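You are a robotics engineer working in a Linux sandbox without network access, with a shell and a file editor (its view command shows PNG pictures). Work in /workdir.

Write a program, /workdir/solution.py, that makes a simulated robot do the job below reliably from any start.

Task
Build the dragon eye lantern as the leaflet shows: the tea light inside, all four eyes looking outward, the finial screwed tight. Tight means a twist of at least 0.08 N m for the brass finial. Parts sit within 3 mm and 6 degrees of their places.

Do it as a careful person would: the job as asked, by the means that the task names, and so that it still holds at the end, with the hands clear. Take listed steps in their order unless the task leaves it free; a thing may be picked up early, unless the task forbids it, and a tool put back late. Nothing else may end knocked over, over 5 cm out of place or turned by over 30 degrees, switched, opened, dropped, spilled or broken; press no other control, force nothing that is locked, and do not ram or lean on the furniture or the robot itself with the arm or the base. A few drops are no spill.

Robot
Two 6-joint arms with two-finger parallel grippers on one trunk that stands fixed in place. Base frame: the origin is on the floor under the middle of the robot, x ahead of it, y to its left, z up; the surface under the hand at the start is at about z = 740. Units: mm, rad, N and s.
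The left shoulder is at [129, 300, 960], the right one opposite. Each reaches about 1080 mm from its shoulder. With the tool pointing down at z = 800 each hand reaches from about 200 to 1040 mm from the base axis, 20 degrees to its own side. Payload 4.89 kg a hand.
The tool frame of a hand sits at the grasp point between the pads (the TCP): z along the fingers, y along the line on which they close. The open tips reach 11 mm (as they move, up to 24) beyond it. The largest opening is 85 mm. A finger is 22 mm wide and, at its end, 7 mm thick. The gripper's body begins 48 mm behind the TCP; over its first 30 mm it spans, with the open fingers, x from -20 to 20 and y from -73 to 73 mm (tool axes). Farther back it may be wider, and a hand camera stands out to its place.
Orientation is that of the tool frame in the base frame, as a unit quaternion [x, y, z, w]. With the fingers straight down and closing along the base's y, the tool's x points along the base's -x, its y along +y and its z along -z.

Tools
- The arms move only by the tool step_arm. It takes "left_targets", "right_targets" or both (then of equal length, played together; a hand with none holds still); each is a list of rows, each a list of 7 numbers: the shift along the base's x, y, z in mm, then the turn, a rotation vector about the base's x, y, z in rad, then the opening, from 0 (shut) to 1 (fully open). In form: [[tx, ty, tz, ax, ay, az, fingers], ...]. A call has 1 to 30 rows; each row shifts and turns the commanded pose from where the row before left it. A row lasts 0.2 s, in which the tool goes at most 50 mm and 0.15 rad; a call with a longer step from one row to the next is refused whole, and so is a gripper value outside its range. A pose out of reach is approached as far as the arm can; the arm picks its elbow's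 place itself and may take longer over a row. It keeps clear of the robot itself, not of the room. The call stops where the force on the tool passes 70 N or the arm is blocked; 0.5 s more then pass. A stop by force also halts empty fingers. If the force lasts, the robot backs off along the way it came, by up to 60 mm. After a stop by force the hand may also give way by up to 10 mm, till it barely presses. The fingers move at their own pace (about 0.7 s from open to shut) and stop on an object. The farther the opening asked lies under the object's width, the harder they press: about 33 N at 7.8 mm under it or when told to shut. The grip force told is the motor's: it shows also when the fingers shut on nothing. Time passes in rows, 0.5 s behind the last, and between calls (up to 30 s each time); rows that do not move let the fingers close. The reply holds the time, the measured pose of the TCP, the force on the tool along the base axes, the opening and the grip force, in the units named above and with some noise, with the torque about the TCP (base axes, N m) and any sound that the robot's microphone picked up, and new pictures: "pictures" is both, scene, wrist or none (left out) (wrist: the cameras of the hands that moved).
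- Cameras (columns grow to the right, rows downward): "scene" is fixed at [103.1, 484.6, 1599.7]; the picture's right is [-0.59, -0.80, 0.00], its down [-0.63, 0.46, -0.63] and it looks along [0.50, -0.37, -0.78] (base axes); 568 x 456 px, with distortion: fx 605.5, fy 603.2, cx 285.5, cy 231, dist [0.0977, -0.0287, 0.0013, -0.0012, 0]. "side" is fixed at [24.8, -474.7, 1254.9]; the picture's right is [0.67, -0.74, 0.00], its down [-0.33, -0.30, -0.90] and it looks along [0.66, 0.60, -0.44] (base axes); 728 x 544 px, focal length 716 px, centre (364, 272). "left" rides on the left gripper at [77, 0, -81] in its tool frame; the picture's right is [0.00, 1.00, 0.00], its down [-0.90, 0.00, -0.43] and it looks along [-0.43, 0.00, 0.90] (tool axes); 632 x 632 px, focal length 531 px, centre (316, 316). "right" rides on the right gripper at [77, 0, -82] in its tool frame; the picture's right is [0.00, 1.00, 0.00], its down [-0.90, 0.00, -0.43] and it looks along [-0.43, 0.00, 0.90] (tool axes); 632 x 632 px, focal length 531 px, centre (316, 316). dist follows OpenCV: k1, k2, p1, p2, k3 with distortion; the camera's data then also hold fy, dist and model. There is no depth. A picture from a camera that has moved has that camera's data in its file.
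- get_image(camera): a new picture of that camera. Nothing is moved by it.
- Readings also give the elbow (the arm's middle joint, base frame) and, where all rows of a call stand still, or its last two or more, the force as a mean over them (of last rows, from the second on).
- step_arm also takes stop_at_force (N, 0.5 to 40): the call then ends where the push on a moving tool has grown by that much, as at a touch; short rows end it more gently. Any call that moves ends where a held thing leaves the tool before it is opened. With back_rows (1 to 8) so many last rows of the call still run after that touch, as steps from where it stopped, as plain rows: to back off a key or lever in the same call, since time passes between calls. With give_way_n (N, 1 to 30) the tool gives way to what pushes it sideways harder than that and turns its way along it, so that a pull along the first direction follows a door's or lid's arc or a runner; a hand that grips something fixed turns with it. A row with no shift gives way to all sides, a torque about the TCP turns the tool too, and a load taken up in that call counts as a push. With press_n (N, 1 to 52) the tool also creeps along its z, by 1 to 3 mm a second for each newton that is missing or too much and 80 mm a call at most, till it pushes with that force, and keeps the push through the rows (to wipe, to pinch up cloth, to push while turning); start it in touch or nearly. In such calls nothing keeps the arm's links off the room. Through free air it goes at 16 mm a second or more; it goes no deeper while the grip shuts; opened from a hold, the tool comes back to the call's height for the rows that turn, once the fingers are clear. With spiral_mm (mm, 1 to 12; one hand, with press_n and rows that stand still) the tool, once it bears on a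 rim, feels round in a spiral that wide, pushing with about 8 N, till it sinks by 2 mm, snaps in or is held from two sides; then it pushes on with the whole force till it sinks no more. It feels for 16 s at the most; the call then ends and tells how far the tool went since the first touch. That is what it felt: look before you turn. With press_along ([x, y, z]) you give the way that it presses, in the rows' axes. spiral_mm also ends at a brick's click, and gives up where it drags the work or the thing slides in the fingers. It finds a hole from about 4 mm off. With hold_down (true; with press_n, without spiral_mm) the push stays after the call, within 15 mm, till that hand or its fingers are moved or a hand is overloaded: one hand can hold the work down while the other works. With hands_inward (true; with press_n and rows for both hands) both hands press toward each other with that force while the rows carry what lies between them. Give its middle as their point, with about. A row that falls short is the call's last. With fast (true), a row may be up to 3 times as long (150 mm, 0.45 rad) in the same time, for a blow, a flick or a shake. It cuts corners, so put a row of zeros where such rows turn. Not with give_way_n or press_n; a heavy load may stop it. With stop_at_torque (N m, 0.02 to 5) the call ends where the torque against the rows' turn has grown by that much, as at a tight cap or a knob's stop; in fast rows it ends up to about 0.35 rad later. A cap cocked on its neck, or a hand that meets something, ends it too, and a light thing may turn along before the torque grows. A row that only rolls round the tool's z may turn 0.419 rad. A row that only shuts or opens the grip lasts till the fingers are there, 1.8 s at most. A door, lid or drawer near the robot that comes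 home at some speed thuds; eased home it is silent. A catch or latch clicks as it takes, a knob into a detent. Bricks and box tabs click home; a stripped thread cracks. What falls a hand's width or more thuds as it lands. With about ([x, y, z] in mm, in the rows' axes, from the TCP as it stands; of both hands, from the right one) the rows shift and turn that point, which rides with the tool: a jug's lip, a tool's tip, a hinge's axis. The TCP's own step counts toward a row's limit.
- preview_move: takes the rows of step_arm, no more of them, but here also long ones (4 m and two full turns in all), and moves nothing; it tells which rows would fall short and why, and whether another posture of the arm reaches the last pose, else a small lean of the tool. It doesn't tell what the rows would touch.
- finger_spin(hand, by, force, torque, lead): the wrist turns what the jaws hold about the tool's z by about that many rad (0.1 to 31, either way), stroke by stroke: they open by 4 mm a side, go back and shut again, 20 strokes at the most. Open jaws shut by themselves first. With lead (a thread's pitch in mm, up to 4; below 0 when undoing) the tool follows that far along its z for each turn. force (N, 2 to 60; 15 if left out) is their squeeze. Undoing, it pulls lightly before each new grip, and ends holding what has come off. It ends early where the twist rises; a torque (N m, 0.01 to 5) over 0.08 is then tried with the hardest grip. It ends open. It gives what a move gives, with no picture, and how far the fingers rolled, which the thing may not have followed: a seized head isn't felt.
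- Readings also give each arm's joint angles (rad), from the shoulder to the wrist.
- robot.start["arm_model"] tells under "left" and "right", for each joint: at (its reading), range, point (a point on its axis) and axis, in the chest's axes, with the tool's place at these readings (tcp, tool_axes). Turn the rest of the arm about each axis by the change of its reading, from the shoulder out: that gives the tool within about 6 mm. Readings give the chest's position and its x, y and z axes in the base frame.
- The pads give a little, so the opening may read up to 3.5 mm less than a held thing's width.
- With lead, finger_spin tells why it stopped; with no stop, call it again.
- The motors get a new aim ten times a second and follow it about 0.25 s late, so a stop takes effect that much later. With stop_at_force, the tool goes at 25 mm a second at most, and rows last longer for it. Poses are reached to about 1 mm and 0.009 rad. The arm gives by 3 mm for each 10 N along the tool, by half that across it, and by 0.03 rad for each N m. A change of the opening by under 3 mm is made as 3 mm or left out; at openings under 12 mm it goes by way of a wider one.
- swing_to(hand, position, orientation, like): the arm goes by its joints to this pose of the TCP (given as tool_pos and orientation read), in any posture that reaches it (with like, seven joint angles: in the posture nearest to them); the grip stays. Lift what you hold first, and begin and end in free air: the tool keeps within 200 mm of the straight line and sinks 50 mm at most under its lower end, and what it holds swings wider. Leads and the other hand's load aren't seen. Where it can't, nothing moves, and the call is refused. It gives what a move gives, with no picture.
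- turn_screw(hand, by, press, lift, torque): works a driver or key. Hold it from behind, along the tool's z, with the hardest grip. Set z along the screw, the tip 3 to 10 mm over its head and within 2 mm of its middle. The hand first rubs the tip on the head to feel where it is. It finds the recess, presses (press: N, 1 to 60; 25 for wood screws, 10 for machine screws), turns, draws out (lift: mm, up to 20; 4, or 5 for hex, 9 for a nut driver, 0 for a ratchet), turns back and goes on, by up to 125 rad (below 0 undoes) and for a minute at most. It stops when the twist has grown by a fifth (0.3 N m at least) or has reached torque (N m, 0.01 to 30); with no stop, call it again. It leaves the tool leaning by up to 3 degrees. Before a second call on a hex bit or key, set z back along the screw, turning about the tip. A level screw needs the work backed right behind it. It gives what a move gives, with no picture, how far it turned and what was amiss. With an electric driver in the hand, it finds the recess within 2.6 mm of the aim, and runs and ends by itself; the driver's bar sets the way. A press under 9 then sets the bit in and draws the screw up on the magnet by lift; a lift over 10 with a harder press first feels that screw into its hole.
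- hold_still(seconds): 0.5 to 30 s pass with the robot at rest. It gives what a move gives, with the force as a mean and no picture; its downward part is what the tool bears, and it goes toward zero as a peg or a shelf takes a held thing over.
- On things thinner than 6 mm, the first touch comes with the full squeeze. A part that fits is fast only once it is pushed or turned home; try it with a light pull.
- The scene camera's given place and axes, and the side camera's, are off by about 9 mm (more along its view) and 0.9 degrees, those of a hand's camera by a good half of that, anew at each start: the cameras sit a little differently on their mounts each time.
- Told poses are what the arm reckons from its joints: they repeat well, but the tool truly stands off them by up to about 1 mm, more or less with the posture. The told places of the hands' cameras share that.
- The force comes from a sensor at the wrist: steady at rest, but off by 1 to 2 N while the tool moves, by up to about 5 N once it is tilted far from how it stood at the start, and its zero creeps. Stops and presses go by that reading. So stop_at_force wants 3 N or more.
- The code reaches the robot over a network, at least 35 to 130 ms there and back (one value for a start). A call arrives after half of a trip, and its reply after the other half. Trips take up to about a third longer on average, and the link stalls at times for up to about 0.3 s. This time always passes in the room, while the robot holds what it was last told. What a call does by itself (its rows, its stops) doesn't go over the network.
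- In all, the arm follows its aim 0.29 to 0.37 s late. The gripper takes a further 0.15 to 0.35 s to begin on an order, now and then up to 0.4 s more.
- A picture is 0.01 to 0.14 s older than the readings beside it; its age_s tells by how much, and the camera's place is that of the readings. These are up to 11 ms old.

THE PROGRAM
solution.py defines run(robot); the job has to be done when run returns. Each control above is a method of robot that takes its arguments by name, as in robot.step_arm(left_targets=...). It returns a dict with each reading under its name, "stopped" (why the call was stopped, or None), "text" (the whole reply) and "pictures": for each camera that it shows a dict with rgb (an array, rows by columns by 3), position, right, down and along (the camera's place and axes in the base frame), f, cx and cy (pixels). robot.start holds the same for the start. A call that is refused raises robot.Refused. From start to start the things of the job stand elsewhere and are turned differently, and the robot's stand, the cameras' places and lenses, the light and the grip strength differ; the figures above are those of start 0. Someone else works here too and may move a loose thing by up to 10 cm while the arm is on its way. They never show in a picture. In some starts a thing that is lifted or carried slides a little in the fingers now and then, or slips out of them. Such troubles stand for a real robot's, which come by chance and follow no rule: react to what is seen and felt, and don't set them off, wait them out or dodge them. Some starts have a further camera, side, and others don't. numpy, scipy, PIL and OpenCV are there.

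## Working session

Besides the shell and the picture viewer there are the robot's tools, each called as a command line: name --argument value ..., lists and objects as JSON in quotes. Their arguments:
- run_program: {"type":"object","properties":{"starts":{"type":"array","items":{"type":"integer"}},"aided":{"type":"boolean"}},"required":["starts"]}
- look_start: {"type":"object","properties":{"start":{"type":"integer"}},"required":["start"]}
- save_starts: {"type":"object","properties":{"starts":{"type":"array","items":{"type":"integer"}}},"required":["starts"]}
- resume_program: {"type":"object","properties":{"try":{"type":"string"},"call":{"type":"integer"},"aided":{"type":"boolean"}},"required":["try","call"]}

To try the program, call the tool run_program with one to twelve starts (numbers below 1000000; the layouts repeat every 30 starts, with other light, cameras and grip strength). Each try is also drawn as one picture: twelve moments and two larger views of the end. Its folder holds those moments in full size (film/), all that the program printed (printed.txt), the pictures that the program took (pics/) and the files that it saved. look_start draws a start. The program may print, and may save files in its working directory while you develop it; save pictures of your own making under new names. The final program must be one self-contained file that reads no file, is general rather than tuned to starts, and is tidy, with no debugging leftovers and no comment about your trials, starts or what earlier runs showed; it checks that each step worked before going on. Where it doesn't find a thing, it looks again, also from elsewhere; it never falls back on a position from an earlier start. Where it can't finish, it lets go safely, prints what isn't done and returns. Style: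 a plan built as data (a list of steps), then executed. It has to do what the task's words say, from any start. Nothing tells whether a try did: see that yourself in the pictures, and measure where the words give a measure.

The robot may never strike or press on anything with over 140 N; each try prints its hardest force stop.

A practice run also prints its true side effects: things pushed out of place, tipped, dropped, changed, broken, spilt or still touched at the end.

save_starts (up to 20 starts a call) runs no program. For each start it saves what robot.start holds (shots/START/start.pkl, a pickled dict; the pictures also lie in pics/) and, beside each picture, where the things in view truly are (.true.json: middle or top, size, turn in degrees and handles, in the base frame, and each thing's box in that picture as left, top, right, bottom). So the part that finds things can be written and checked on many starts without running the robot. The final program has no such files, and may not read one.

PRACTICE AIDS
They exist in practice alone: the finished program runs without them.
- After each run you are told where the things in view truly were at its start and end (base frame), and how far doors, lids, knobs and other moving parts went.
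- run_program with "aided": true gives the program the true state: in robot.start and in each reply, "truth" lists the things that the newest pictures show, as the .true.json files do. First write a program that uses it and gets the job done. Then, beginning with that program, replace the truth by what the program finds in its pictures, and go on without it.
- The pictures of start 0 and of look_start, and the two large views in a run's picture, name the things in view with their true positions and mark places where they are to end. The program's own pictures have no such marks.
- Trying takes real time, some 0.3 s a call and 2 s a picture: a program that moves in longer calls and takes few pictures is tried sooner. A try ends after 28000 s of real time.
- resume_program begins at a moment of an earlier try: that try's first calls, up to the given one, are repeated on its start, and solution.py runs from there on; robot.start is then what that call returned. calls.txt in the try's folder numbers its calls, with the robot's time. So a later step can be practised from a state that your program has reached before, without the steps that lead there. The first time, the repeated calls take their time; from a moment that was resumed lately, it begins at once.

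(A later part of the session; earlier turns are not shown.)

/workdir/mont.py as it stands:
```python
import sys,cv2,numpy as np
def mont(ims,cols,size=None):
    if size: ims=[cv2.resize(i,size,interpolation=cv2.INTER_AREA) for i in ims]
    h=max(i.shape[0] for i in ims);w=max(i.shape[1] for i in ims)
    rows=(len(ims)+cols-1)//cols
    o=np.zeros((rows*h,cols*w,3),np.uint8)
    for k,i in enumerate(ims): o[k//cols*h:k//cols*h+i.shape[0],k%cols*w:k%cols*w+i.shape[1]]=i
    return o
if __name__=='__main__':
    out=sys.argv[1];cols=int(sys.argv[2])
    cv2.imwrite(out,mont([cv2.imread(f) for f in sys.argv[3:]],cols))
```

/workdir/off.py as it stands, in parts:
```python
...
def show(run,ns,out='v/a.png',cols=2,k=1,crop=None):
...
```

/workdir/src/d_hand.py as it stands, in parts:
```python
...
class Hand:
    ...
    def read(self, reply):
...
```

```bash
cd /workdir && cat src/f_job.py
```

```text
# ---------------------------------------------------------------- the job


class Trouble(Exception):
    """Something did not go as planned."""


@dataclass
class Step:
    """Fits one part. It meets the lantern at mouth above its seat, where the guides, if any, take it in.

    peek is how far the hand stands aside to see past the part.
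    """
    part: Kind
    seats: list
    mouth: float
    force: float
    guide: Kind = None
    peek: float = 0.0
    screwed: bool = False


EAVES = FLOOR + POST_LENGTH
PLAN = [
    Step(LIGHT, [shift(z=FLOOR)], mouth=SILL - FLOOR, force=5),
    Step(POST, [turn @ shift(PITCH, PITCH, FLOOR) for turn in SQUARE], mouth=SILL - FLOOR, force=10),
    Step(PANE, [turn @ shift(0, -PITCH, SILL) for turn in SQUARE], mouth=EAVES - SILL, force=7, guide=POST),
    Step(ROOF, [shift(z=EAVES - SKIRT)], mouth=SKIRT, force=7, guide=POST, peek=34),
    Step(FINIAL, [shift(z=EAVES - SKIRT + NECK)], mouth=STUD - NECK, force=3, guide=ROOF, screwed=True),
]
RETURNS = [Step(POST, POST_SLOTS, mouth=SLOT_DEPTH, force=5), Step(PANE, PANE_SLOTS, mouth=SLOT_DEPTH, force=5)]
TIGHT = 0.08

OVERHEAD = TABLE + EAVES + 16
PARKED = pointing_down((350, -480, 1100), 0)
STATIONS = [pointing_down((x, y, 1080), 0) for x, y in ((450, 400), (680, 400), (680, 130), (640, -110), (450, -130), (450, 130))]
VANTAGES = [(0, 0), (1.2, 0.44), (-1.2, 0.44), (1.2, 0), (-1.2, 0), (0, 0.44), (-0.6, -0.2), (0.6, -0.2), (0, -0.4), (-1.0, -0.4)]
DITHERS = [(0, 0), (0, 0), (0.8, 0.8), (-0.8, -0.8), (0.8, -0.8), (-0.8, 0.8)]


def lowest(shape, pose):
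    return apply(pose, shape.points)[:, 2].min()


def off_table(tool, width):
    """A grip's pose, drawn back so far that the shut fingers clear the table."""
    sunk = TABLE + 0.8 - lowest(hand_shape(round(width), fingers_only=True), tool)
    return tool @ shift(z=-max(sunk, 0) / max(-tool[2, 2], 0.3))


def cheapest(options):
    return min(options, key=lambda option: option[0], default=(np.inf,))


class Builder:
    def __init__(self, robot):
        self.hand, self.bench = Hand(robot, "left"), Bench()
        self.leaflet, self.base = self.bench.add(LEAFLET), self.bench.add(BASE)
        for kind in PANE_HOLDER, POST_HOLDER, ROOF, LIGHT, FINIAL:
            self.bench.add(kind)
        self.load = self.held = self.width = None
        self.oriented, self.twist = False, None

    # ------------------------------------------------------------ moving

    def holding(self):
        return self.load is not None and max(self.width - 3.5, 2) < self.hand.opening < self.width + 3 and self.hand.pinch > 2

    def check(self, stopped):
        if self.load and not self.holding():
            raise Trouble(f"the {self.load.kind.name} slipped out of the fingers")
        if stopped:
            raise Trouble(f"the arm stopped: {stopped}")

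    def go(self, *targets, pace=40.0):
        self.check(self.hand.move(*targets, pace=pace))

    def lower(self, target):
        """Goes down among the things, and stops at a touch."""
        self.go(at_height(target, self.hand.aim[2, 3]), pace=10)
        self.check(self.hand.feel([(target, 4)], 6))

    def overhead(self, tool, extra=0.0):
        """The pose, raised till hand and load clear the tallest loose thing."""
        bottom = lowest(hand_shape(0), tool)
        if self.load:
            bottom = min(bottom, lowest(self.load.shape, tool @ self.held))
        return shift(z=max(OVERHEAD + extra - bottom, 0)) @ tool

    def clear(self, tool):
        return self.bench.room(self.hand, tool, FULL_OPENING, self.load, self.held) > 8

    def travel(self, target):
        """Goes up, across and down; where a straight crossing is not clear, higher or nearer to the robot."""
        for extra, back in itertools.product((0, 30, 60, 110), (0, 130)):
            route = [self.overhead(pose, extra) for pose in (self.hand.aim, target)]
            if back:
                route[1:1] = [shift(x=-np.clip(pose[0, 3] - 480, 0, back)) @ pose for pose in route]
            if all(self.clear(pose) for a, b in zip(route, route[1:]) for pose in self.hand.path(a, b, 30)[1:-1]):
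                return self.go(*route, target)
        raise Trouble("there is no free way for the arm")

    # ------------------------------------------------------------ looking

    def look(self):
        view = self.hand.look()
        if self.load:
            self.load.pose = view.tool @ self.held
        return view

    def look_from(self, poses, count):
        """Views from the first of the poses that the hand can take."""
        views = []
        for pose in map(self.overhead, poses):
            if len(views) < count and self.hand.reaches(pose) and self.clear(pose):
                self.travel(pose)
                views.append(self.look())
        if not views:
            raise Trouble("the camera cannot be brought into place")
        return views

    def look_round(self, point, distance, count):
        return self.look_from([self.hand.aimed_at(point, yaw, distance + 60 * lean, lean) for yaw, lean in VANTAGES], count)

    def survey(self):
        return self.look_from([shift(x=-back) @ station for back in (0, 60) for station in STATIONS], len(STATIONS))

    def get_bearings(self):
        """Finds everything, and learns at the base how the camera sits on the hand."""
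        views = self.survey()
        self.base.lost = True
        for thing in self.leaflet, self.base:
            score, pose = self.bench.candidates(thing, views, PLACES)[0]
            thing.pose, thing.lost = pose, score < 0.6
        if self.base.lost:
            raise Trouble("the base is not in sight")
        close = self.look_round(apply(self.base.pose, (0, 0, 25)), 245, 5)
        self.base.pose = fit_edges(close, self.base.shape, self.base.pose, (8, 8, 0.4, 0, 0, 0.08), reaches=FAR, calibrate=True).pose
        if len(close) < 3 or fit_edges(close, self.base.shape, self.base.pose, LEVEL).edges < 0.72:
            self.hand.mount_error = np.eye(4)
            raise Trouble("the views of the base do not agree")
        self.leaflet.lost = True
        for thing in self.bench.things:
            if thing.lost:
                self.bench.spot(thing, views, PLACES)
        if self.leaflet.lost:
            self.bench.things.remove(self.leaflet)
        self.bench.note_clutter(views)
        self.oriented = True

    def find(self, thing):
        """Looks for a lost thing, first about its last place and then all over the table."""
        def is_near(point):
            views = self.look_round(np.r_[point[:2], TABLE + 20], 350, 3)
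            places = grid((-98, 0, 98), (-98, 0, 98), (0,)) + point * (1, 1, 0)
            berths = [(host, seat) for host, step in self.berths(thing.kind) for seat in self.bench.vacant(host, step.seats)]
            if (self.bench.spot_seated(thing, views, berths) or self.bench.spot(thing, views, places)
                    or len(thing.kind.tilts) > 1 and self.bench.spot(thing, views, places, tumbled=True)):
                self.bench.note_clutter(views)
            return not thing.lost

        thing.host = thing.seat = None
        if is_near(thing.middle):
            return
        tried = []
        for score, pose in self.bench.candidates(thing, self.survey(), PLACES, len(thing.kind.tilts) > 1):
            point = apply(pose, thing.shape.middle)
            if score > 0.3 and all(np.linalg.norm(point - other) > 60 for other in tried):
                if is_near(point):
                    return
                tried.append(point)
        raise Trouble(f"the {thing.kind.name} is nowhere to be seen")

    def sight(self, view, *things):
        """Corrects the places of the things that a view shows; one that should show and does not is lost."""
        for thing in things:
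            fit = self.bench.fit(thing, [view])
            if fit.seen and not fit.good:
                thing.lost = True
                raise Trouble(f"the {thing.kind.name} is not where it was")

    def sight_load(self, view):
        """Measures how the part sits in the fingers, where it may have slid or swung."""
        centre = shift(z=tip_reach(self.width) - 8)
        starts = [shift(z=-slide) @ view.tool @ centre @ pitch(swing) @ inverse(centre) @ self.held
                  for slide in (0, 3.5, 7, 11, -3.5) for swing in (0, 0.07, -0.07)]
        fit = best_fit([view], self.load.shape, starts, (2, 0.5, 2, 0.006, 0.04, 0.006), self.bench.others(self.load),
                       pivot=view.tool @ centre)
        if not fit.good:
            raise Trouble(f"the {self.load.kind.name} does not sit right in the fingers")
        self.load.pose, self.held = fit.pose, inverse(view.tool) @ fit.pose

    # ------------------------------------------------------------ choosing

    def best_pick(self, part, pose, grip):
        """The cost, the like and the opening with which a part at this pose is best taken in this grip."""
        options = []
        for like, margin in itertools.product(part.kind.likes, (8, 4)):
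            tool, opening = pose @ like @ grip.tool, min(grip.width + 2 * margin, FULL_OPENING)
            drawn_back = np.linalg.norm((off_table(tool, grip.width) - tool)[:3, 3])
            if drawn_back < 14:
                strain = self.bench.strain(self.hand, off_table(tool, grip.width), opening, part)
                options.append((strain + 12 / margin + drawn_back / 5, like, opening))
        return cheapest(options)

    def best_put(self, part, held, width, goals):
        """The cost, the goal's index, the like and the height above the goal at which a held part is best let go."""
        options = []
        for (index, goal), like in itertools.product(enumerate(goals), part.kind.likes):
            for lift in (0, 3, 30, 38) if part.kind is PANE else (0, 3):
                tool = shift(z=lift) @ goal @ like @ inverse(held)
                if lowest(hand_shape(round(width)), tool) > TABLE + 0.3:
                    strain = self.bench.strain(self.hand, tool, width + 8, part)
                    if np.isfinite(strain):
                        options.append((strain + min(lift, 5), index, like, lift))
                        break
        return cheapest(options)

    def best_grip(self, part, pose, goals, fitting):
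        """The cost and the grip with which a part is best brought from a pose to one of the goals."""
        best = np.inf, None
        for grip in sorted(part.kind.grips, key=lambda grip: grip.cost):
            if (grip.fits or not fitting) and grip.cost + 3 < best[0]:
                cost = grip.cost + self.best_pick(part, pose, grip)[0]
                if cost < best[0]:
                    cost += self.best_put(part, inverse(grip.tool), grip.width, goals)[0]
                    best = cheapest([best, (cost, grip)])
        return best

    def berths(self, kind):
        """The things that have seats for a kind of part, each with the step that puts it there."""
        holders = [(thing, step) for thing in self.bench.things for step in RETURNS if thing.kind.carries is step.part is kind]
        return [(self.base, step) for step in PLAN if step.part is kind] + holders

    # ------------------------------------------------------------ handling

    def pick(self, part, grip):
        _, like, opening = self.best_pick(part, part.pose, grip)

        def tool():
            return off_table(part.pose @ like @ grip.tool, grip.width)

        def above():
            top = apply(part.pose, part.shape.points)[:, 2].max()
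            return shift(z=top + 10 - lowest(hand_shape(round(opening)), tool())) @ tool()

        watched = [part.host, part] if part.host else [part]
        self.hand.grip = opening
        self.travel(self.overhead(above()))
        self.sight(self.look(), *watched)
        if self.hand.aim[2, 3] > above()[2, 3] + 25:
            self.lower(above())
            self.sight(self.look(), *watched)
        self.lower(tool())
        self.go(tool())
        self.hand.set_grip(grip.width - part.kind.squeeze)
        self.load, self.width, self.held = part, grip.width, inverse(tool()) @ part.pose @ like
        part.host = part.seat = None
        self.check(None)
        self.go(shift(z=20) @ self.hand.aim, pace=5)

    def put(self, host, step):
        """Lowers the load into a vacant seat of the host, and tells which."""
        part, seats = self.load, self.bench.vacant(host, step.seats)
        self.go(self.overhead(self.hand.aim))
        cost, *choice = self.best_put(part, self.held, self.width, [host.pose @ seat for seat in seats])
        if np.isinf(cost):
            raise Trouble(f"the {part.kind.name} cannot be fitted as it is held")
        index, like, lift = choice
        seat = seats[index]
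        guides = [thing for thing in self.bench.riders(host)
                  if thing.kind is step.guide and np.linalg.norm((thing.seat - seat)[:2, 3]) < 65]
        lift = step.mouth - 3.5 if step.screwed else lift

        def tool(height, dither=(0, 0)):
            """The guides may lean, so that the way in lies beside the seat."""
            leans = [apply(g.pose - host.pose @ g.seat, g.shape.high * Z) * (1, 1, 0) for g in guides]
            aside = (np.mean(leans, 0) if leans else 0) + np.r_[dither, 0]
            return shift(*aside * np.clip(height / step.mouth, 0.5, 1) + height * Z) @ host.pose @ seat @ like @ inverse(self.held)

        def take_aim():
            view = self.look()
            self.sight_load(view)
            self.sight(view, host, *guides)

        for attempt, dither in enumerate(DITHERS):
            self.travel(self.overhead(tool(step.mouth + 18)) @ shift(x=-step.peek))
            take_aim()
            self.lower(tool(step.mouth + 6))
            take_aim()
            self.go(tool(step.mouth + 3, dither), pace=3)
            way = [(max(step.mouth - 5, lift), 1.2), (min(max(step.mouth - 5, lift), lift + 4), 5), (lift - (lift < 1) * (5 + step.force / 2), 1.2)]
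            if step.screwed:
                way = [(-3, 1.0)]
            touched = self.hand.feel([(tool(height, dither), pace) for height, pace in way], step.force + attempt)
            self.check(None)
            if self.hand.pose[2, 3] - tool(lift)[2, 3] > 1.2:
                self.sight_load(self.look())
            if self.hand.pose[2, 3] - tool(lift)[2, 3] < 1.5 and (touched or lift):
                return seat
            self.go(shift(z=step.mouth + 10 + tool(0)[2, 3] - self.hand.aim[2, 3]) @ self.hand.aim, pace=8)
        raise Trouble(f"the {part.kind.name} does not go in")

    def release(self):
        part, self.load, self.held = self.load, None, None
        self.hand.set_grip(self.width + 8)
        self.go(shift(z=30) @ self.hand.aim, pace=8)
        self.go(self.overhead(shift(z=10) @ self.hand.aim))
        return part

    def set_down(self, goals):
        """Sets the load on the table at one of these poses."""
        part = self.load
        cost, *choice = self.best_put(part, self.held, self.width, goals)
        if np.isinf(cost):
            raise Trouble(f"there is no place to set the {part.kind.name} down")
        index, like, _ = choice
        goal = goals[index] @ like
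        self.travel(self.overhead(goal @ inverse(self.held)))
        self.lower(shift(z=15) @ goal @ inverse(self.held))
        self.hand.feel([(shift(z=-6) @ goal @ inverse(self.held), 1.5)], 4)
        self.check(None)
        part.pose = goal
        self.release()

    def stage(self, part, goals):
        """Moves a part that cannot be fitted from where it lies to a pose from which it can."""
        for rest, spot in itertools.product(part.kind.rests(part.kind.tilts), self.bench.free_spots(part)):
            pose = shift(*spot) @ rest
            cost, grip = self.best_grip(part, part.pose, [pose], False)
            if np.isfinite(cost) and np.isfinite(self.best_grip(part, pose, goals, True)[0]):
                self.pick(part, grip)
                return self.set_down([pose])
        raise Trouble(f"the {part.kind.name} cannot be taken where it lies")

    def screw_down(self, finial):
        """Spins the finial down its stud till it bears, and then turns it on slowly to a measured twist."""
        hand, grip = self.hand, FINIAL.grips[0]
        roof = next(thing for thing in self.bench.things if thing.kind is ROOF)

        def take_hold(height):
            tool = pointing_down(apply(roof.pose, (0, 0, NECK + height + grip.tool[2, 3])), 0)
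            hand.grip = grip.width + 12
            self.go(tool @ spin(-1 - hand.roll(tool)), pace=3)

        def height():
            """How far the finial stands above its seat."""
            view = self.look()
            self.sight(view, self.base, roof)
            starts = [roof.pose @ shift(z=NECK + z) for z in (0, 2.5, 5, 7.5)]
            fit = best_fit([view], finial.shape, starts, (0.4, 0.4, 1.5, 0.01, 0.01, 0), self.bench.others(finial))
            if not fit.good:
                finial.lost = True
                raise Trouble("the finial is not on its stud")
            finial.pose = fit.pose
            return (inverse(roof.pose) @ fit.pose)[2, 3] - NECK

        for _ in range(8):
            self.go(self.over(finial))
            take_hold(height())
            if hand.spin_on(12, 0.07):
                self.go(self.over(finial))
                if height() < 1.5:
                    break
        else:
            raise Trouble("the finial does not screw down")
        take_hold(0)
        hand.set_grip(0)
        hand.feel([(shift(z=-3) @ hand.aim, 1)], 15)
        zero, twists = hand.twist(0), [0.0]
        while len(twists) < 30 and twists[-1] < 2.1 * TIGHT:
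            twists.append(hand.twist(0.022) - zero)
        hand.twist(-0.05)
        hand.feel([(shift(z=3) @ hand.aim, 1)], 15)
        hand.set_grip(grip.width + 12)
        self.go(self.over(finial))
        if max(twists) < 1.4 * TIGHT:
            raise Trouble("the finial does not get tight")
        self.twist = max(twists)

    def over(self, finial):
        """The pose a little above the finial from which the camera sees it well."""
        return at_height(self.hand.aim, self.base.pose[2, 3] + EAVES - SKIRT + NECK + 52)

    def seat_load(self, host, step):
        seat = self.put(host, step)
        part = self.release()
        part.pose, part.host, part.seat = host.pose @ seat, host, seat
        if not step.screwed:
            self.sight(self.look(), host, part)

    def advance(self, step):
        """Makes one move towards the end of a step."""
        seats = self.bench.vacant(self.base, step.seats)
        if not seats:
            return self.screw_down(next(thing for thing in self.bench.things if thing.kind is step.part))
        if not self.load:
            goals = [self.base.pose @ seat for seat in seats]
            loose = [thing for thing in self.bench.things if thing.kind is step.part and thing.host is not self.base]
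            part = min(loose, key=lambda thing: (thing.host is not None, thing.middle[0]))
            cost, grip = self.best_grip(part, part.pose, goals, True)
            if np.isinf(cost):
                return self.stage(part, goals)
            self.pick(part, grip)
        self.seat_load(self.base, step)

    def put_away(self):
        """Puts the load into its holder or on the table."""
        part = self.load
        for host, step in self.berths(part.kind)[1:]:
            with contextlib.suppress(Trouble):
                return self.seat_load(host, step)
        if self.load:
            self.set_down([shift(*spot) @ rest for spot in self.bench.free_spots(part) for rest in part.kind.rests((0,))])

    def recover(self):
        """After trouble: a part that slipped is lost, and the hand goes up."""
        if self.load and not self.holding():
            self.load.pose, self.load.lost = self.hand.pose @ self.held, True
            self.load = self.held = None
            self.hand.set_grip(self.width + 8)
        self.hand.move(self.overhead(self.hand.aim), pace=10)
        if self.load and not any(thing.lost for thing in self.bench.things):
            self.put_away()

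    def open_steps(self):
        return [step for step in PLAN if self.bench.vacant(self.base, step.seats) or step.screwed and not self.twist]

    def build(self):
        setbacks = 0
        while setbacks < 12:
            try:
                if not self.oriented:
                    self.get_bearings()
                for thing in self.bench.things:
                    if thing.lost:
                        self.find(thing)
                if not self.open_steps():
                    return print(f"The lantern is built; the finial took a twist of {self.twist:.2f} N m.")
                self.advance(self.open_steps()[0])
            except Trouble as trouble:
                print(f"Trouble: {trouble}.")
                setbacks += 1
                self.recover()
        print("Not done:", ", ".join(step.part.name for step in self.open_steps()))


def run(robot):
    Hand(robot, "right").move(PARKED)
    Builder(robot).build()
```

```bash
cd /workdir && cat dev_hooks.py off.py lg.sh rep.sh build.sh x_res.py ed.py; ls; ls runs
```

```text
# ---- development hooks
import pickle,time as _time,traceback
np.set_printoptions(precision=2,suppress=True,linewidth=200)
_n=[0];_calls=[0];_B=[None];_log=open('log.txt','w')
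def log(*a): print(*a,file=_log,flush=True)
def pp(T): return f'{T[:3,3]} rot {np.degrees(turn_of(T))}'
def _state(b):
    th=b.bench.things
    return dict(things=[(t.kind.name,t.pose.copy(),th.index(t.host) if t.host else None,t.seat,t.lost) for t in th],load=th.index(b.load) if b.load else None,held=b.held,width=b.width,err=b.hand.mount_error,grey=b.hand.grey,mount=b.hand.mount,aim=b.hand.aim,grip=b.hand.grip,clutter=b.bench.clutter.copy(),calls=_calls[0])
class _Robot:
    def __init__(s,r): s._r=r;s.start=r.start;s.Refused=r.Refused
    def __getattr__(s,k):
        def f(**a):
            _calls[0]+=1;return getattr(s._r,k)(**a)
        return f
def _dev_look(self):
    rep=self.robot.get_image(camera=self.side);pic=rep['pictures'][self.side]
    v=View(self,pic);d=dict(pic);d['png']=cv2.imencode('.png',np.asarray(d.pop('rgb')))[1]
    d.update(w=self.opening,side=self.side,mount=self.mount,err=self.mount_error,grey=self.grey,truth=rep.get('truth'),state=_state(_B[0]))
    v.n=_n[0];pickle.dump(d,open(f'v_{_n[0]:03d}_.pkl','wb'));_n[0]+=1
    log(f'  look {v.n} call {_calls[0]} t={self.reply.get("time")} at {pp(v.tool@DOWN)}')
    return v
Hand.look=_dev_look
def _wrap(cls,name,before=None,after=None):
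    f=getattr(cls,name)
    def g(s,*a,**k):
        x=before(s,*a,**k) if before else None
        r=f(s,*a,**k)
        if after: after(s,r,x,*a,**k)
        return r
    setattr(cls,name,g)
def _fs(f): return f'n{f.samples} e{f.edges:.2f} c{f.colours:.2f}'+('' if f.good else ' BAD' if f.seen else ' unseen')
_last=[None];_bf=best_fit
def best_fit(*a,**k):
    _last[0]=_bf(*a,**k);return _last[0]
def _d(a,b):
    s=step_between(a,b);return f'{s[:3]} {np.degrees(s[3:])}'
def st(h,tag=''):
    r=h.reply
    log(f"  {tag} call {_calls[0]} t={r.get('time')} p={h.pose[:3,3]} F={h.force} M={h.moment} w={h.opening} gf={r.get(h.side+'_gripper_force')} stop={r['stopped'] and r['stopped'].split('; the comm')[0].replace('stopped in ','').replace('(left hand)','').replace('the force on the tool changed by as much as was asked','touch')}",[l for l in r['text'].split('\n') if not l.startswith(('left','right','chest','time','stopped','stops'))])
_wrap(Bench,'fit',lambda s,t,v:t.host.pose@t.seat if t.host else t.pose.copy(),lambda s,r,x,t,v:log(f'    fit {t.kind.name} {_fs(r)} {_d(x,r.pose)}'))
_wrap(Bench,'candidates',None,lambda s,r,x,t,*a,**k:log(f'    candidates {t.kind.name}',[f'{c:.2f} {p[:3,3].round()} {np.degrees(lean_of(p)):.0f}' for c,p in r[:4]]))
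_wrap(Bench,'spot',None,lambda s,r,x,t,*a,**k:log(f'    spot {t.kind.name} {r} {_fs(_last[0]) if _last[0] else None} {pp(t.pose)}'))
_wrap(Builder,'sight_load',lambda s,v:v.tool@s.held,lambda s,r,x,v:log(f'    load {_fs(_last[0])} {_d(x,s.load.pose)} held {pp(s.held@DOWN)}'))
_wrap(Hand,'feel',lambda s,legs,f:legs[-1][0][2,3],lambda s,r,x,legs,f:st(s,f'feel {f}N to {x:.1f}') if r or legs[0][1]<4 else None)
_wrap(Hand,'set_grip',None,lambda s,r,x,w:st(s,f'grip {w}'))
_wrap(Hand,'move',None,lambda s,r,x,*t,**k:st(s,f'MOVE off {_d(t[-1],s.pose)}') if r or np.abs(step_between(t[-1],s.pose)[:3]).max()>2 else None)
_wrap(Builder,'pick',lambda s,p,g:log(f'PICK {p.kind.name} {pp(p.pose)} grip {pp(g.tool@DOWN)}'))
_wrap(Builder,'put',lambda s,*a:log('PUT'))
_wrap(Hand,'spin_on',None,lambda s,r,x,*a:st(s,'spin'))
_wrap(Hand,'twist',None,lambda s,r,x,a:print(f' tw {r:.3f}@{np.degrees(yaw_of(s.pose@DOWN)):.1f}',end='',file=_log))
_wrap(Bench,'spot_seated',None,lambda s,r,x,t,*a:log(f'    seated {t.kind.name} {r} {t.host and t.host.kind.name}'))
_wrap(Builder,'over',None,lambda s,r,x,f:log(f'    finial {f.pose[:3,3]} {_fs(_last[0]) if _last[0] else None}'))
_wrap(Builder,'set_down',lambda s,*a:log('SET DOWN'))
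_wrap(Builder,'find',lambda s,t:log('FIND',t.kind.name))
_wrap(Builder,'get_bearings',None,lambda s,r,x:log('mount',pp(s.hand.mount_error)))
def _mark(s,*a):
    log(f'== call {_calls[0]} t={s.hand.reply.get("time")} cpu={_time.process_time():.0f}');pickle.dump(_state(s),open(f's_{_calls[0]:04d}.pkl','wb'))
_wrap(Builder,'advance',_mark)
_wrap(Builder,'recover',lambda s:log('TROUBLE',traceback.format_exc().strip().split('\n')[-1],_fs(_last[0]) if _last[0] else ''))
def restore(robot,path):
    S=pickle.load(open(path,'rb'));b=Builder.__new__(Builder);b.robot=_Robot(robot);_B[0]=b;_calls[0]=S['calls']
    h=b.hand=Hand.__new__(Hand);h.robot,h.side,h.sign=b.robot,'left',1;h.pose=S['aim'];h.reply={};h.shoulder=np.array([60.,420,960])
    h.mount,h.mount_error,h.grey,h.aim,h.grip,h.settled=S['mount'],S['err'],S['grey'],S['aim'],S['grip'],3
    b.oriented=True;b.twist=None;b.bench=Bench();K={k.name:k for k in globals().values() if isinstance(k,Kind)}
    th=b.bench.things=[Thing(K[n],p,None,seat) for n,p,_,seat,_ in S['things']]
    for t,(n,p,host,seat,lost) in zip(th,S['things']):
        t.host=None if host is None else th[host];t.lost=lost
        for step in PLAN+RETURNS:
            for s in step.seats:
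                if seat is not None and t.kind is step.part and np.allclose(s,seat): t.seat=s
    b.bench.clutter=S['clutter'];b.base=[t for t in th if t.kind is BASE][0];b.leaflet=th[0]
    b.load=None if S['load'] is None else th[S['load']];b.held,b.width=S['held'],S['width']
    h.play([STILL]);return b
def run(robot):
    robot=_Robot(robot);Hand(robot,'right').move(PARKED);b=_B[0]=Builder(robot)
    try: b.build()
    except Exception: print(traceback.format_exc()[-200:]);log(traceback.format_exc())
    judge(robot)
def judge(robot):
    T=[]
    for cam in ('scene','side','left'):
        try: T+=robot.get_image(camera=cam).get('truth') or []
        except robot.Refused: pass
    T={(t['name'],*t['centre']):t for t in T}.values();B=[t for t in T if t['name']=='lantern base']
    if not B: return
    B=frame([*B[0]['centre'][:2],740],[0,0,np.radians(B[0]['yaw'])]);out=[]
    for name,k in (('electric tea light',0),('grooved post',1),('eye pane',2),('lantern roof',3),('brass finial',4)):
        for t in T:
            if t['name']==name:
                P=frame(t['centre'],[0,0,np.radians(t['yaw'])]);mid=PLAN[k].part.shape.middle
                d,a=min((np.linalg.norm(apply(B@s,mid)-P[:3,3]),np.degrees(wrap(yaw_of(inverse(B@s)@P),[1e-6,QUARTER,2*np.pi,QUARTER,1e-6][k]))) for s in PLAN[k].seats)
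                out.append(f"{name[-5:].strip()} {d:.1f}/{a:.0f}/{t['tilt']}")
    log('JUDGE',', '.join(out),f'cpu={_time.process_time():.0f}')
# dev-only: load the sources and saved views offline
import pickle,glob,sys,time
for f in sorted(glob.glob('/workdir/src/[a-z]_*.py')): exec(open(f).read())
from mont import mont
np.set_printoptions(precision=2,suppress=True,linewidth=200)
def pp(T): return f'{T[:3,3]} rot {np.degrees(turn_of(T))}'
class FakeHand: pass
def load(run,n,hand=None):
    f=glob.glob(f'/workdir/runs/{run:03d}_*/v_{n:03d}_*')[0] if isinstance(run,int) else glob.glob(f'{run}/v_{n:03d}_*')[0]
    d=pickle.load(open(f,'rb'))
    if 'png' in d: d['rgb']=cv2.imdecode(d['png'],1)
    h=hand
    if h is None: h=FakeHand();h.mount=d['mount'];h.mount_error=d['err']
    if not hasattr(h,'grey'):
        if 'grey' in d: h.grey=d['grey']
        else:
            h.opening=85;h.grey=View(h,pickle.load(open('/workdir/shots/%s/start.pkl'%f.split('start')[1].split('/')[0],'rb'))['pictures']['left']).table_grey()
    h.opening=d['w'];v=View(h,d);v.d=d;v.name=f.split('/')[-1];return v
def overlay(v,items,k=2,crop=None,others=()):
    im=cv2.resize((255*(v.image[...,::-1]/255)**.7).astype(np.uint8),None,fx=k,fy=k,interpolation=cv2.INTER_CUBIC)
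    for sh,T in items:
        pts,px,n=v.edge_samples(sh,T,others)
        if not len(pts): continue
        off,c=v.find_edges(px,n,1.5)
        for a,o,cc in zip(px,off,c): cv2.circle(im,tuple(np.round(((a+.5)*k-.5)*8).astype(int)),8,(0,255,0) if abs(o)<.8 and cc>6 else (0,0,255),-1,cv2.LINE_AA,3)
    cv2.putText(im,v.name,(5,15),0,0.5,(0,0,255),1)
    return im if crop is None else im[crop[1]*k:crop[3]*k,crop[0]*k:crop[2]*k]
NAMES={'lantern base':BASE,'electric tea light':LIGHT,'grooved post':POST,'eye pane':PANE,'lantern roof':ROOF,'brass finial':FINIAL,'post holder':POST_HOLDER,'pane holder':PANE_HOLDER,'leaflet':LEAFLET}
def true_pose(t):
    p=frame([*t['centre'][:2],t['foot_top_z'][0]],[0,0,np.radians(t['yaw'])])
    return p@shift(y=-93) if t['name']=='leaflet' else p
def survey(run,calibrated=True):
    h=FakeHand();v=load(run,11);h.mount=v.hand.mount;h.mount_error=v.hand.mount_error if calibrated else np.eye(4)
    vs=[load(run,n,h) for n in range(12)];T={}
    for v in vs:
        for t in v.d['truth']:
            if t['name'] in NAMES: T[t['name'],round(t['centre'][0]/5)]=Thing(NAMES[t['name']],true_pose(t))
    return vs,list(T.values())
RUNS=sorted(glob.glob('/workdir/runs/009_*')+glob.glob('/workdir/runs/010_*'))
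def classmap(v):
    pal=np.array([[128,128,128],[40,40,40],[20,60,120],[90,170,230],[0,200,0],[0,220,255],[255,255,255]]);c=v.colours
    n=c.sum(0);im=np.tensordot(c.astype(float),pal,(0,0))/np.maximum(n,1)[...,None];im[n==0]=(255,0,255);return im.astype(np.uint8)
KINDS={k.name:k for k in list(globals().values()) if isinstance(k,Kind)}
def things_of(v):
    S=v.d['state'];th=[Thing(KINDS[n],p,None,seat) for n,p,_,seat,_ in S['things']]
    for t,(n,p,host,seat,lost) in zip(th,S['things']): t.host=None if host is None else th[host];t.lost=lost
    if S['load'] is not None: th[S['load']].pose=v.tool@S['held']
    return th
def show(run,ns,out='v/a.png',cols=2,k=1,crop=None):
    ims=[]
    for n in ns:
        v=load(run,n);th=[t for t in things_of(v) if not t.lost]
        im=cv2.resize((255*(v.image[...,::-1]/255)**.7).astype(np.uint8),None,fx=k,fy=k,interpolation=cv2.INTER_CUBIC)
        for t in th:
            pts,px,nr=v.edge_samples(t.shape,t.pose,[o for o in th if o is not t])
            if not len(pts): continue
            off,c=v.find_edges(px,nr,1.5)
            for a,o,cc in zip(px,off,c): cv2.circle(im,tuple(np.round(((a+.5)*k-.5)*8).astype(int)),5,(0,255,0) if abs(o)<.8 and cc>6 else (0,0,255),-1,cv2.LINE_AA,3)
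        if crop is not None: im=im[crop[1]*k:crop[3]*k,crop[0]*k:crop[2]*k].copy()
        cv2.putText(im,v.name,(5,15),0,0.5,(0,0,255),1);ims.append(im)
    cv2.imwrite(out,mont(ims,cols))
#!/bin/bash
# lg.sh run_dir from_call to_call : compact log
awk -v a=$2 -v b=$3 '{if (match($0,/call [0-9]+/)) c=substr($0,RSTART+5,RLENGTH-5)+0; if (c>=a && c<=b) print}' /workdir/runs/$1/log.txt | grep -v unseen | sed 's/ t=[0-9.]*//; s/ \[\]$//; s/  */ /g; s/\[ /[/g; s/ \]/]/g; s/<run_path>.Trouble: //' | cut -c1-${4:-170}
#!/bin/bash
for d in /workdir/runs/$1_*; do echo "== $(basename $d) $(grep -c 'feel .*touch' $d/log.txt) touches, $(grep -c PUT $d/log.txt) puts"; grep -E "TROUBLE|JUDGE|Error" $d/log.txt | sed 's/<run_path>.Trouble: //; s/stopped in //; s/(left hand)//; s/; the commanded pose is now the measured one//' | cut -c1-200 | uniq -c | head -${2:-6}; done
#!/bin/bash
cd /workdir && cat src/[a-z]_*.py dev_hooks.py "$@" > solution.py && python -c "import ast;ast.parse(open('solution.py').read())"
def rel(robot):
    T={t['name']:t['yaw'] for t in robot.get_image(camera='left')['truth']};return f"[{T['brass finial']-T['lantern roof']:.0f} r{T['lantern roof']:.0f} b{T.get('lantern base',0):.0f}]"
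def run(robot):
    b=restore(robot,'/workdir/runs/017_start2/s_0229.pkl');h=b.hand;h.aim=h.pose.copy();h.grip=40
    h.set_grip(0)
    for a,n in ((-0.06,14),(0.06,13),(0.02,14),(-0.02,12)):
        for k in range(n):
            h.twist(a)
            if k%2: print(rel(robot),end='',file=_log)
        log('')
    h.set_grip(40)
def sub(f,a,b,n=1):
    f='/workdir/'+f;s=open(f).read();assert s.count(a)>=1,(f,a);assert n==0 or s.count(a)==1,('many',a);open(f,'w').write(s.replace(a,b))
build.sh
colours.pkl
dev_hooks.py
devfit.py
devlib.py
ed.py
explore1.py
explore2.py
explore3.py
explore4.py
explore5.py
explore6.py
lg.sh
m_base.py
m_hand.py
m_post.py
m_rest.py
m_roof.py
mont.py
off.py
pics
rep.sh
runs
shots
solution.py
src
start0
summ.py
summ2.py
t_search.py
tmp.py
tomont.py
v
x_light.py
x_res.py
x_screw.py
x_spin.py
zoom.py
003_start0
004_start0
005_start0
006_start0
007_start0
008_start1
008_start10
008_start11
008_start12
008_start2
008_start3
008_start4
008_start5
008_start6
008_start7
008_start8
008_start9
009_start1
010_start12
010_start13
010_start17
010_start2
010_start20
010_start23
010_start26
010_start29
010_start3
010_start5
010_start8
011_start1
012_start0
012_start1
012_start13
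013_start1
013_start31
014_start1
015_start1
015_start2
015_start3
016_start2
016_start3
016_start4
017_start2
017_start3
017_start4
018_start2
019_start2
020_start2
021_start2
022_start2
023_start2
024_start0
024_start1
024_start10
024_start5
024_start6
024_start7
024_start8
024_start9
```

```bash
cd /workdir && ./rep.sh 024 12; grep -n "PICK\|TROUBLE\|SET DOWN\|== call" runs/024_start5/log.txt | tail -40 | cut -c1-200
```

```text
== 024_start0 15 touches, 11 puts
      1 JUDGE light 1.1/-0/0, post 1.0/0/0, post 0.0/0/0, post 1.0/0/0, post 0.0/-1/0, pane 1.3/0/0, pane 1.8/0/0, pane 1.8/0/0, pane 1.3/0/0, roof 1.1/0/0, inial 1.4/-0/0 cpu=102
== 024_start1 13 touches, 13 puts
      1 TROUBLE the roof does not sit right in the fingers n504 e0.37 c0.99 BAD
      1 TROUBLE the roof does not sit right in the fingers n508 e0.33 c0.96 BAD
      1 JUDGE light 1.1/0/0, post 0.6/1/0, post 0.8/0/0, post 0.8/0/0, post 0.6/0/0, pane 1.8/0/0, pane 1.6/0/0, pane 1.9/0/0, pane 1.8/0/0, roof 0.5/0/0, inial 1.0/0/0 cpu=82
== 024_start10 12 touches, 11 puts
      1 JUDGE light 1.1/0/0, post 0.6/-0/0, post 0.6/-0/0, post 0.6/1/0, post 0.6/0/0, pane 1.0/0/0, pane 1.0/0/0, pane 1.8/1/0, pane 1.9/1/0, roof 1.1/0/0, inial 1.4/-0/0 cpu=95
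== 024_start5 14 touches, 11 puts
      1 TROUBLE the finial is not where it was n77 e0.11 c0.00 BAD
      1 TROUBLE the finial is not where it was n121 e0.38 c0.81 BAD
      1 TROUBLE the finial is not where it was n121 e0.37 c0.80 BAD
      1 TROUBLE the finial is not where it was n121 e0.41 c0.79 BAD
      1 TROUBLE the finial is not where it was n121 e0.36 c0.80 BAD
      1 TROUBLE the finial is not where it was n121 e0.36 c0.81 BAD
      1 TROUBLE the finial is not where it was n120 e0.42 c0.73 BAD
      1 TROUBLE the finial is not where it was n121 e0.41 c0.80 BAD
      1 TROUBLE the finial is not where it was n121 e0.38 c0.83 BAD
      1 TROUBLE the finial is not where it was n121 e0.40 c0.76 BAD
      1 TROUBLE the finial does not sit right in the fingers n93 e0.42 c0.68 BAD
      1 TROUBLE the finial is not where it was n121 e0.36 c0.84 BAD
== 024_start6 19 touches, 14 puts
      1 TROUBLE the pane does not go in n108 e0.75 c0.84
      1 TROUBLE the finial slipped out of the fingers n124 e0.92 c0.94
      1 JUDGE light 0.5/0/0, post 0.3/-1/0, post 0.3/-1/0, post 0.3/-0/0, post 0.3/0/0, pane 1.4/0/0, pane 1.4/0/0, pane 2.1/0/0, pane 1.4/-1/0, roof 0.5/-1/0, inial 1.0/-0/0 cpu=102
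== 024_start7 16 touches, 11 puts
      1 JUDGE light 1.1/0/0, post 0.4/-1/0, post 0.4/0/0, post 0.7/0/0, post 0.7/0/0, pane 2.2/0/0, pane 1.6/0/0, pane 0.8/0/0, pane 2.2/0/0, roof 0.5/0/0, inial 1.0/0/0 cpu=112
== 024_start8 27 touches, 13 puts
      1 TROUBLE the pane does not sit right in the fingers n141 e0.39 c0.85 BAD
      1 TROUBLE the pane is not where it was n138 e0.16 c0.00 BAD
      1 JUDGE light 0.5/-0/0, post 0.6/-1/0, post 1.2/-1/0, post 0.5/-1/0, post 0.5/0/0, pane 1.7/0/0, pane 1.7/0/0, pane 1.7/0/0, pane 1.7/0/0, roof 0.5/-0/0, inial 1.0/0/0 cpu=100
== 024_start9 24 touches, 13 puts
      1 TROUBLE the pane does not go in n81 e0.90 c0.85
      1 TROUBLE the pane is not where it was n152 e0.31 c0.14 BAD
      1 TROUBLE the pane is not where it was n168 e0.17 c0.49 BAD
      1 JUDGE light 0.5/0/0, post 0.6/0/0, post 0.8/0/0, post 0.6/0/0, post 0.5/0/0, pane 1.9/-180/180, pane 2.6/0/0, pane 1.2/0/0, pane 1.6/0/0, roof 1.1/0/0, inial 1.4/-0/0 cpu=87
274:== call 246 t=475.8 cpu=77
275:PICK finial [428.37 199.9  740.  ] rot [ 0.    0.   -5.16] grip [-5.66  0.   27.28] rot [  0.   -17.19   0.  ]
281:SET DOWN
286:== call 263 t=513.2 cpu=79
287:PICK finial [390. 320. 740.] rot [0. 0. 0.] grip [ 0.    0.   26.07] rot [0. 0. 0.]
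291:TROUBLE <run_path>.Trouble: the finial is not where it was n77 e0.11 c0.00 BAD
304:== call 272 t=527.5 cpu=81
305:PICK finial [368.46 348.62 740.01] rot [ 0.    0.   14.64] grip [ 0.    0.   26.07] rot [0. 0. 0.]
312:TROUBLE <run_path>.Trouble: the finial is not where it was n121 e0.38 c0.81 BAD
325:== call 284 t=555.6 cpu=83
326:PICK finial [367.45 347.81 739.97] rot [ 0.    0.   -2.61] grip [ 0.    0.   26.07] rot [0. 0. 0.]
331:TROUBLE <run_path>.Trouble: the finial is not where it was n121 e0.37 c0.80 BAD
340:== call 296 t=582.7 cpu=85
341:PICK finial [367.48 347.93 739.96] rot [ 0.    0.   13.75] grip [ 0.    0.   26.07] rot [0. 0. 0.]
346:TROUBLE <run_path>.Trouble: the finial is not where it was n121 e0.41 c0.79 BAD
355:== call 308 t=609.5 cpu=87
356:PICK finial [367.77 347.27 739.97] rot [0.   0.   6.88] grip [ 0.    0.   26.07] rot [0. 0. 0.]
361:TROUBLE <run_path>.Trouble: the finial is not where it was n121 e0.36 c0.80 BAD
370:== call 320 t=636.9 cpu=88
371:PICK finial [367.65 348.02 739.97] rot [0.   0.   0.89] grip [ 0.    0.   26.07] rot [0. 0. 0.]
376:TROUBLE <run_path>.Trouble: the finial is not where it was n121 e0.36 c0.81 BAD
385:== call 332 t=663.7 cpu=90
386:PICK finial [368.16 348.62 740.04] rot [ 0.   0.  19.8] grip [ 0.    0.   26.07] rot [0. 0. 0.]
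391:TROUBLE <run_path>.Trouble: the finial is not where it was n120 e0.42 c0.73 BAD
400:== call 344 t=691.1 cpu=92
401:PICK finial [368.8  348.19 740.01] rot [0.   0.   8.59] grip [ 0.    0.   26.07] rot [0. 0. 0.]
407:TROUBLE <run_path>.Trouble: the finial is not where it was n121 e0.41 c0.80 BAD
416:== call 356 t=718.3 cpu=94
417:PICK finial [369.02 347.67 740.01] rot [0.   0.   2.54] grip [ 0.    0.   26.07] rot [0. 0. 0.]
422:TROUBLE <run_path>.Trouble: the finial is not where it was n121 e0.38 c0.83 BAD
431:== call 368 t=745.2 cpu=96
432:PICK finial [367.84 348.11 740.02] rot [ 0.    0.   -9.42] grip [ 0.    0.   26.07] rot [0. 0. 0.]
437:TROUBLE <run_path>.Trouble: the finial is not where it was n121 e0.40 c0.76 BAD
446:== call 380 t=772.6 cpu=98
447:PICK finial [367.59 347.02 739.95] rot [ 0.    0.   -3.44] grip [ 0.    0.   26.07] rot [0. 0. 0.]
455:TROUBLE <run_path>.Trouble: the finial does not sit right in the fingers n93 e0.42 c0.68 BAD
456:SET DOWN
459:== call 401 t=818.7 cpu=100
460:PICK finial [770. 470. 740.] rot [ 0.  0. 15.] grip [ 0.    0.   26.07] rot [0. 0. 0.]
465:TROUBLE <run_path>.Trouble: the finial is not where it was n121 e0.36 c0.84 BAD
```

View /workdir/start0/pics/000_scene.png

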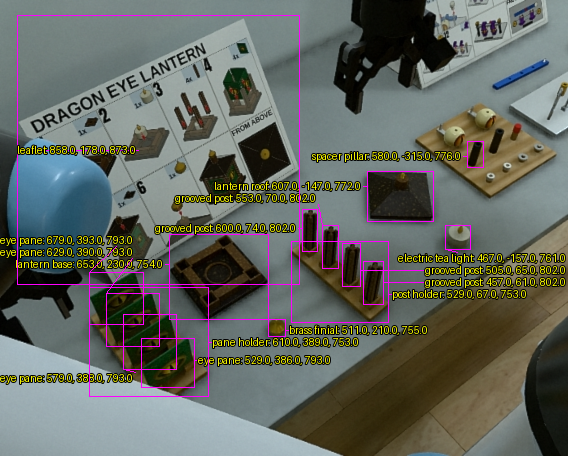

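```bash
cd /workdir && ./lg.sh 024_start5 244 284 200; ls runs/024_start5 | head -20; ls runs/024_start5/film; sed -n 1,5p runs/024_start5/calls.txt | cut -c1-200
```

```text
 look 61 call 246 at [533.26 196.7 944.88] rot [0.12 -0.01 6.39]
 fit base n168 e0.93 c0.94 [-0.04 -0.06 -0.02] [0. 0. -0.01]
 fit roof n464 e0.84 c0.99 [0.65 0.14 -0.28] [0.1 -0.04 0.27]
== call 246 cpu=77
PICK finial [428.37 199.9 740.] rot [0. 0. -5.16] grip [-5.66 0. 27.28] rot [0. -17.19 0.]
 look 62 call 248 at [423.09 199.58 894.65] rot [1.35 -17.16 9.78]
 fit finial n82 e0.93 c0.98 [0.93 -0.54 0.04] [0. 0. -0.02]
 look 63 call 251 at [424.02 198.46 804.93] rot [1.35 -17.08 9.77]
 fit finial n120 e0.77 c0.87 [-0.07 -0.34 0.04] [0. 0. -0.01]
 grip 18.0 call 255 p=[424.1 197.7 766.9] F=[0.6 -0.8 -0.4] M=[0.07 0.09 0.02] w=26.4 gf=32.1 stop=None
SET DOWN
 feel 4N to 761.3 call 260 p=[384.4 320. 809.5] F=[0.2 -0.2 -0.9] M=[0. 0.04 0.] w=26.4 gf=31.7 stop=None
 grip 35 call 261 p=[384.4 320. 809.5] F=[0.2 -0.7 0.1] M=[0.07 0.05 0.03] w=35.7 gf=0.1 stop=None
 MOVE off [-0.54 0. 48.12] [0.24 -0.06 -0.08] call 262 p=[383.8 320. 839.4] F=[0.3 -0.5 -1.1] M=[0.04 0.01 0.] w=35.7 gf=0.1 stop=None
 MOVE off [-0.24 0.2 39.04] [0.2 -0.18 -0.06] call 263 p=[384. 320.2 933.7] F=[0.1 -0.4 -0.7] M=[0.05 -0.01 0.] w=35.7 gf=0.1 stop=None
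== call 263 cpu=79
PICK finial [390. 320. 740.] rot [0. 0. 0.] grip [0. 0. 26.07] rot [0. 0. 0.]
 MOVE off [-0.2 0.1 30.5] [-0.23 -0.11 0.] call 264 p=[389.8 320.1 923.] F=[-0.1 0. -0.4] M=[-0.01 0. 0.03] w=42.9 gf=0.1 stop=None
 look 64 call 265 at [389.86 319.98 922.75] rot [-0.18 -0.07 -0.04]
 fit finial n77 e0.11 c0.00 BAD [0.07 -0.37 -0.] [0. 0. 0.]
TROUBLE the finial is not where it was n77 e0.11 c0.00 BAD
 MOVE off [-0.16 0.08 24.4] [-0.18 -0.09 -0.] call 266 p=[389.8 320.1 923.] F=[-0.1 -0.1 -0.3] M=[0.01 -0.01 0.03] w=42.9 gf=0.1 stop=None
FIND finial
 MOVE off [-0.43 -0.15 19.56] [-0.23 -0.11 0.] call 267 p=[315.5 320. 1013.9] F=[0.3 -0.3 -0.4] M=[0.04 0.04 0.] w=42.9 gf=0.2 stop=None
 look 65 call 268 at [315.51 320.12 1014.] rot [-0.17 -0.1 -0.02]
 MOVE off [0.3 -0.6 16.13] [-0.02 0.23 -0.18] call 269 p=[402. 349.9 1046.1] F=[-1.2 0.3 0.] M=[-0.01 -0.15 0.09] w=42.9 gf=0.0 stop=None
 look 66 call 270 at [401.96 349.55 1046.24] rot [-14.95 22.27 67.5]
 MOVE off [0.02 -0.51 12.73] [0.05 0.07 0.15] call 271 p=[402. 289.1 1042.7] F=[0.2 0. -0.7] M=[0.04 0.01 0.] w=42.9 gf=0.1 stop=None
 look 67 call 272 at [402.67 289.53 1042.33] rot [15.09 22.2 -67.45]
 seated finial False None
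 candidates finial ['1.99 [368. 348. 740.] 0', '0.00 [477. 229. 740.] 0', '0.00 [475. 407. 740.] 0', '0.00 [542. 376. 740.] 0']
 fit finial n114 e0.59 c0.82 [0.02 0.03 0.] [0. 0. 0.]
 spot finial True n114 e0.59 c0.82 [368.46 348.62 740.01] rot [0. 0. 14.64]
== call 272 cpu=81
PICK finial [368.46 348.62 740.01] rot [0. 0. 14.64] grip [0. 0. 26.07] rot [0. 0. 0.]
 MOVE off [-0.06 -1.22 10.1] [0.01 -0.11 0.17] call 273 p=[368.4 347.4 902.6] F=[-0.2 -0.3 -0.1] M=[0.03 -0.03 0.01] w=42.9 gf=0.1 stop=None
 look 68 call 274 at [368.62 347.47 902.27] rot [-0.04 -0.09 14.76]
 fit finial n77 e0.46 c0.80 [0.13 0.37 -0.] [0. 0. 0.03]
 MOVE off [0.21 -0.49 7.78] [0.01 -0.11 0.03] call 275 p=[368.8 348.5 902.3] F=[0. -0.2 -0.1] M=[0.02 0. -0.01] w=42.9 gf=0.1 stop=None
 look 69 call 277 at [368.42 348.26 808.78] rot [-0.01 -0.09 14.72]
 fit finial n121 e0.38 c0.81 BAD [-0.24 0.31 -0.01] [0. 0. 0.03]
TROUBLE the finial is not where it was n121 e0.38 c0.81 BAD
 MOVE off [-0.69 -0.99 5.1] [0.01 -0.11 0.03] call 278 p=[367.9 348. 897.6] F=[-0.5 -0.3 -0.7] M=[0.05 -0.08 -0.02] w=42.9 gf=0.0 stop=None
FIND finial
 MOVE off [0.11 -0.89 4.73] [0.16 -0.09 -0.3] call 279 p=[380.4 378.6 1034.7] F=[-1. 0. -0.4] M=[-0.01 -0.13 0.06] w=42.9 gf=0.0 stop=None
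 look 70 call 280 at [380.42 378.53 1034.82] rot [-15.01 22.05 67.39]
 MOVE off [-0.47 -1.1 2.53] [0.02 0.23 0.18] call 281 p=[380.1 317.5 1032.5] F=[0.1 -0.3 -0.3] M=[0.05 0.01 -0.01] w=42.9 gf=0.1 stop=None
 look 71 call 282 at [380.6 318.06 1032.52] rot [14.98 22.3 -67.49]
 MOVE off [-0.31 -0.01 2.76] [0.03 0.16 0.06] call 283 p=[341.3 280. 997.1] F=[-0.2 0.1 -0.2] M=[-0.03 -0.03 0.01] w=42.9 gf=0.0 stop=None
 look 72 call 284 at [341.16 279.47 996.76] rot [0.08 0.06 68.77]
 seated finial False None
 candidates finial ['2.04 [369. 348. 740.] 0', '0.00 [476. 238. 740.] 0', '0.00 [493. 400. 740.] 0', '0.00 [473. 408. 740.] 0']
 fit finial n130 e0.54 c0.78 [-0.05 -0.07 -0.01] [0. 0. -0.]
 spot finial True n130 e0.54 c0.78 [367.45 347.81 739.97] rot [0. 0. -2.61]
== call 284 cpu=83
PICK finial [367.45 347.81 739.97] rot [0. 0. -2.61] grip [0. 0. 26.07] rot [0. 0. 0.]
calls.txt
film
film.png
log.txt
pics
printed.txt
s_0023.pkl
s_0045.pkl
s_0091.pkl
s_0110.pkl
s_0129.pkl
s_0148.pkl
s_0167.pkl
s_0186.pkl
s_0205.pkl
s_0224.pkl
s_0246.pkl
s_0263.pkl
s_0272.pkl
s_0284.pkl
00_0s.png
01_36s.png
02_99s.png
03_127s.png
04_161s.png
05_200s.png
06_278s.png
07_346s.png
08_432s.png
09_540s.png
10_751s.png
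11_831s.png
1 3.6 s step_arm
2 5.7 s step_arm
3 5.8 s get_image
4 8.4 s step_arm
5 8.5 s get_image
```

```bash
cd /workdir && sed -n 252,266p runs/024_start5/calls.txt | cut -c1-200; cat runs/024_start5/printed.txt | head -20; python - <<'E'
exec(open('off.py').read())
show('/workdir/runs/024_start5',[63,64,68,69],'v/a.png',2,1)
E
```

```text
252 487.7 s step_arm
253 490.4 s step_arm
254 491.5 s step_arm
255 493.9 s step_arm
256 495.8 s step_arm
257 498.4 s step_arm
258 499.5 s step_arm
259 504.9 s step_arm
260 508.6 s step_arm
261 509.9 s step_arm
262 511.7 s step_arm
263 513.2 s step_arm
264 515.7 s step_arm
265 515.8 s get_image
266 517.1 s step_arm
Trouble: the finial is not where it was.
Trouble: the finial is not where it was.
Trouble: the finial is not where it was.
Trouble: the finial is not where it was.
Trouble: the finial is not where it was.
Trouble: the finial is not where it was.
Trouble: the finial is not where it was.
Trouble: the finial is not where it was.
Trouble: the finial is not where it was.
Trouble: the finial is not where it was.
Trouble: the finial does not sit right in the fingers.
Trouble: the finial is not where it was.
Not done: finial
```

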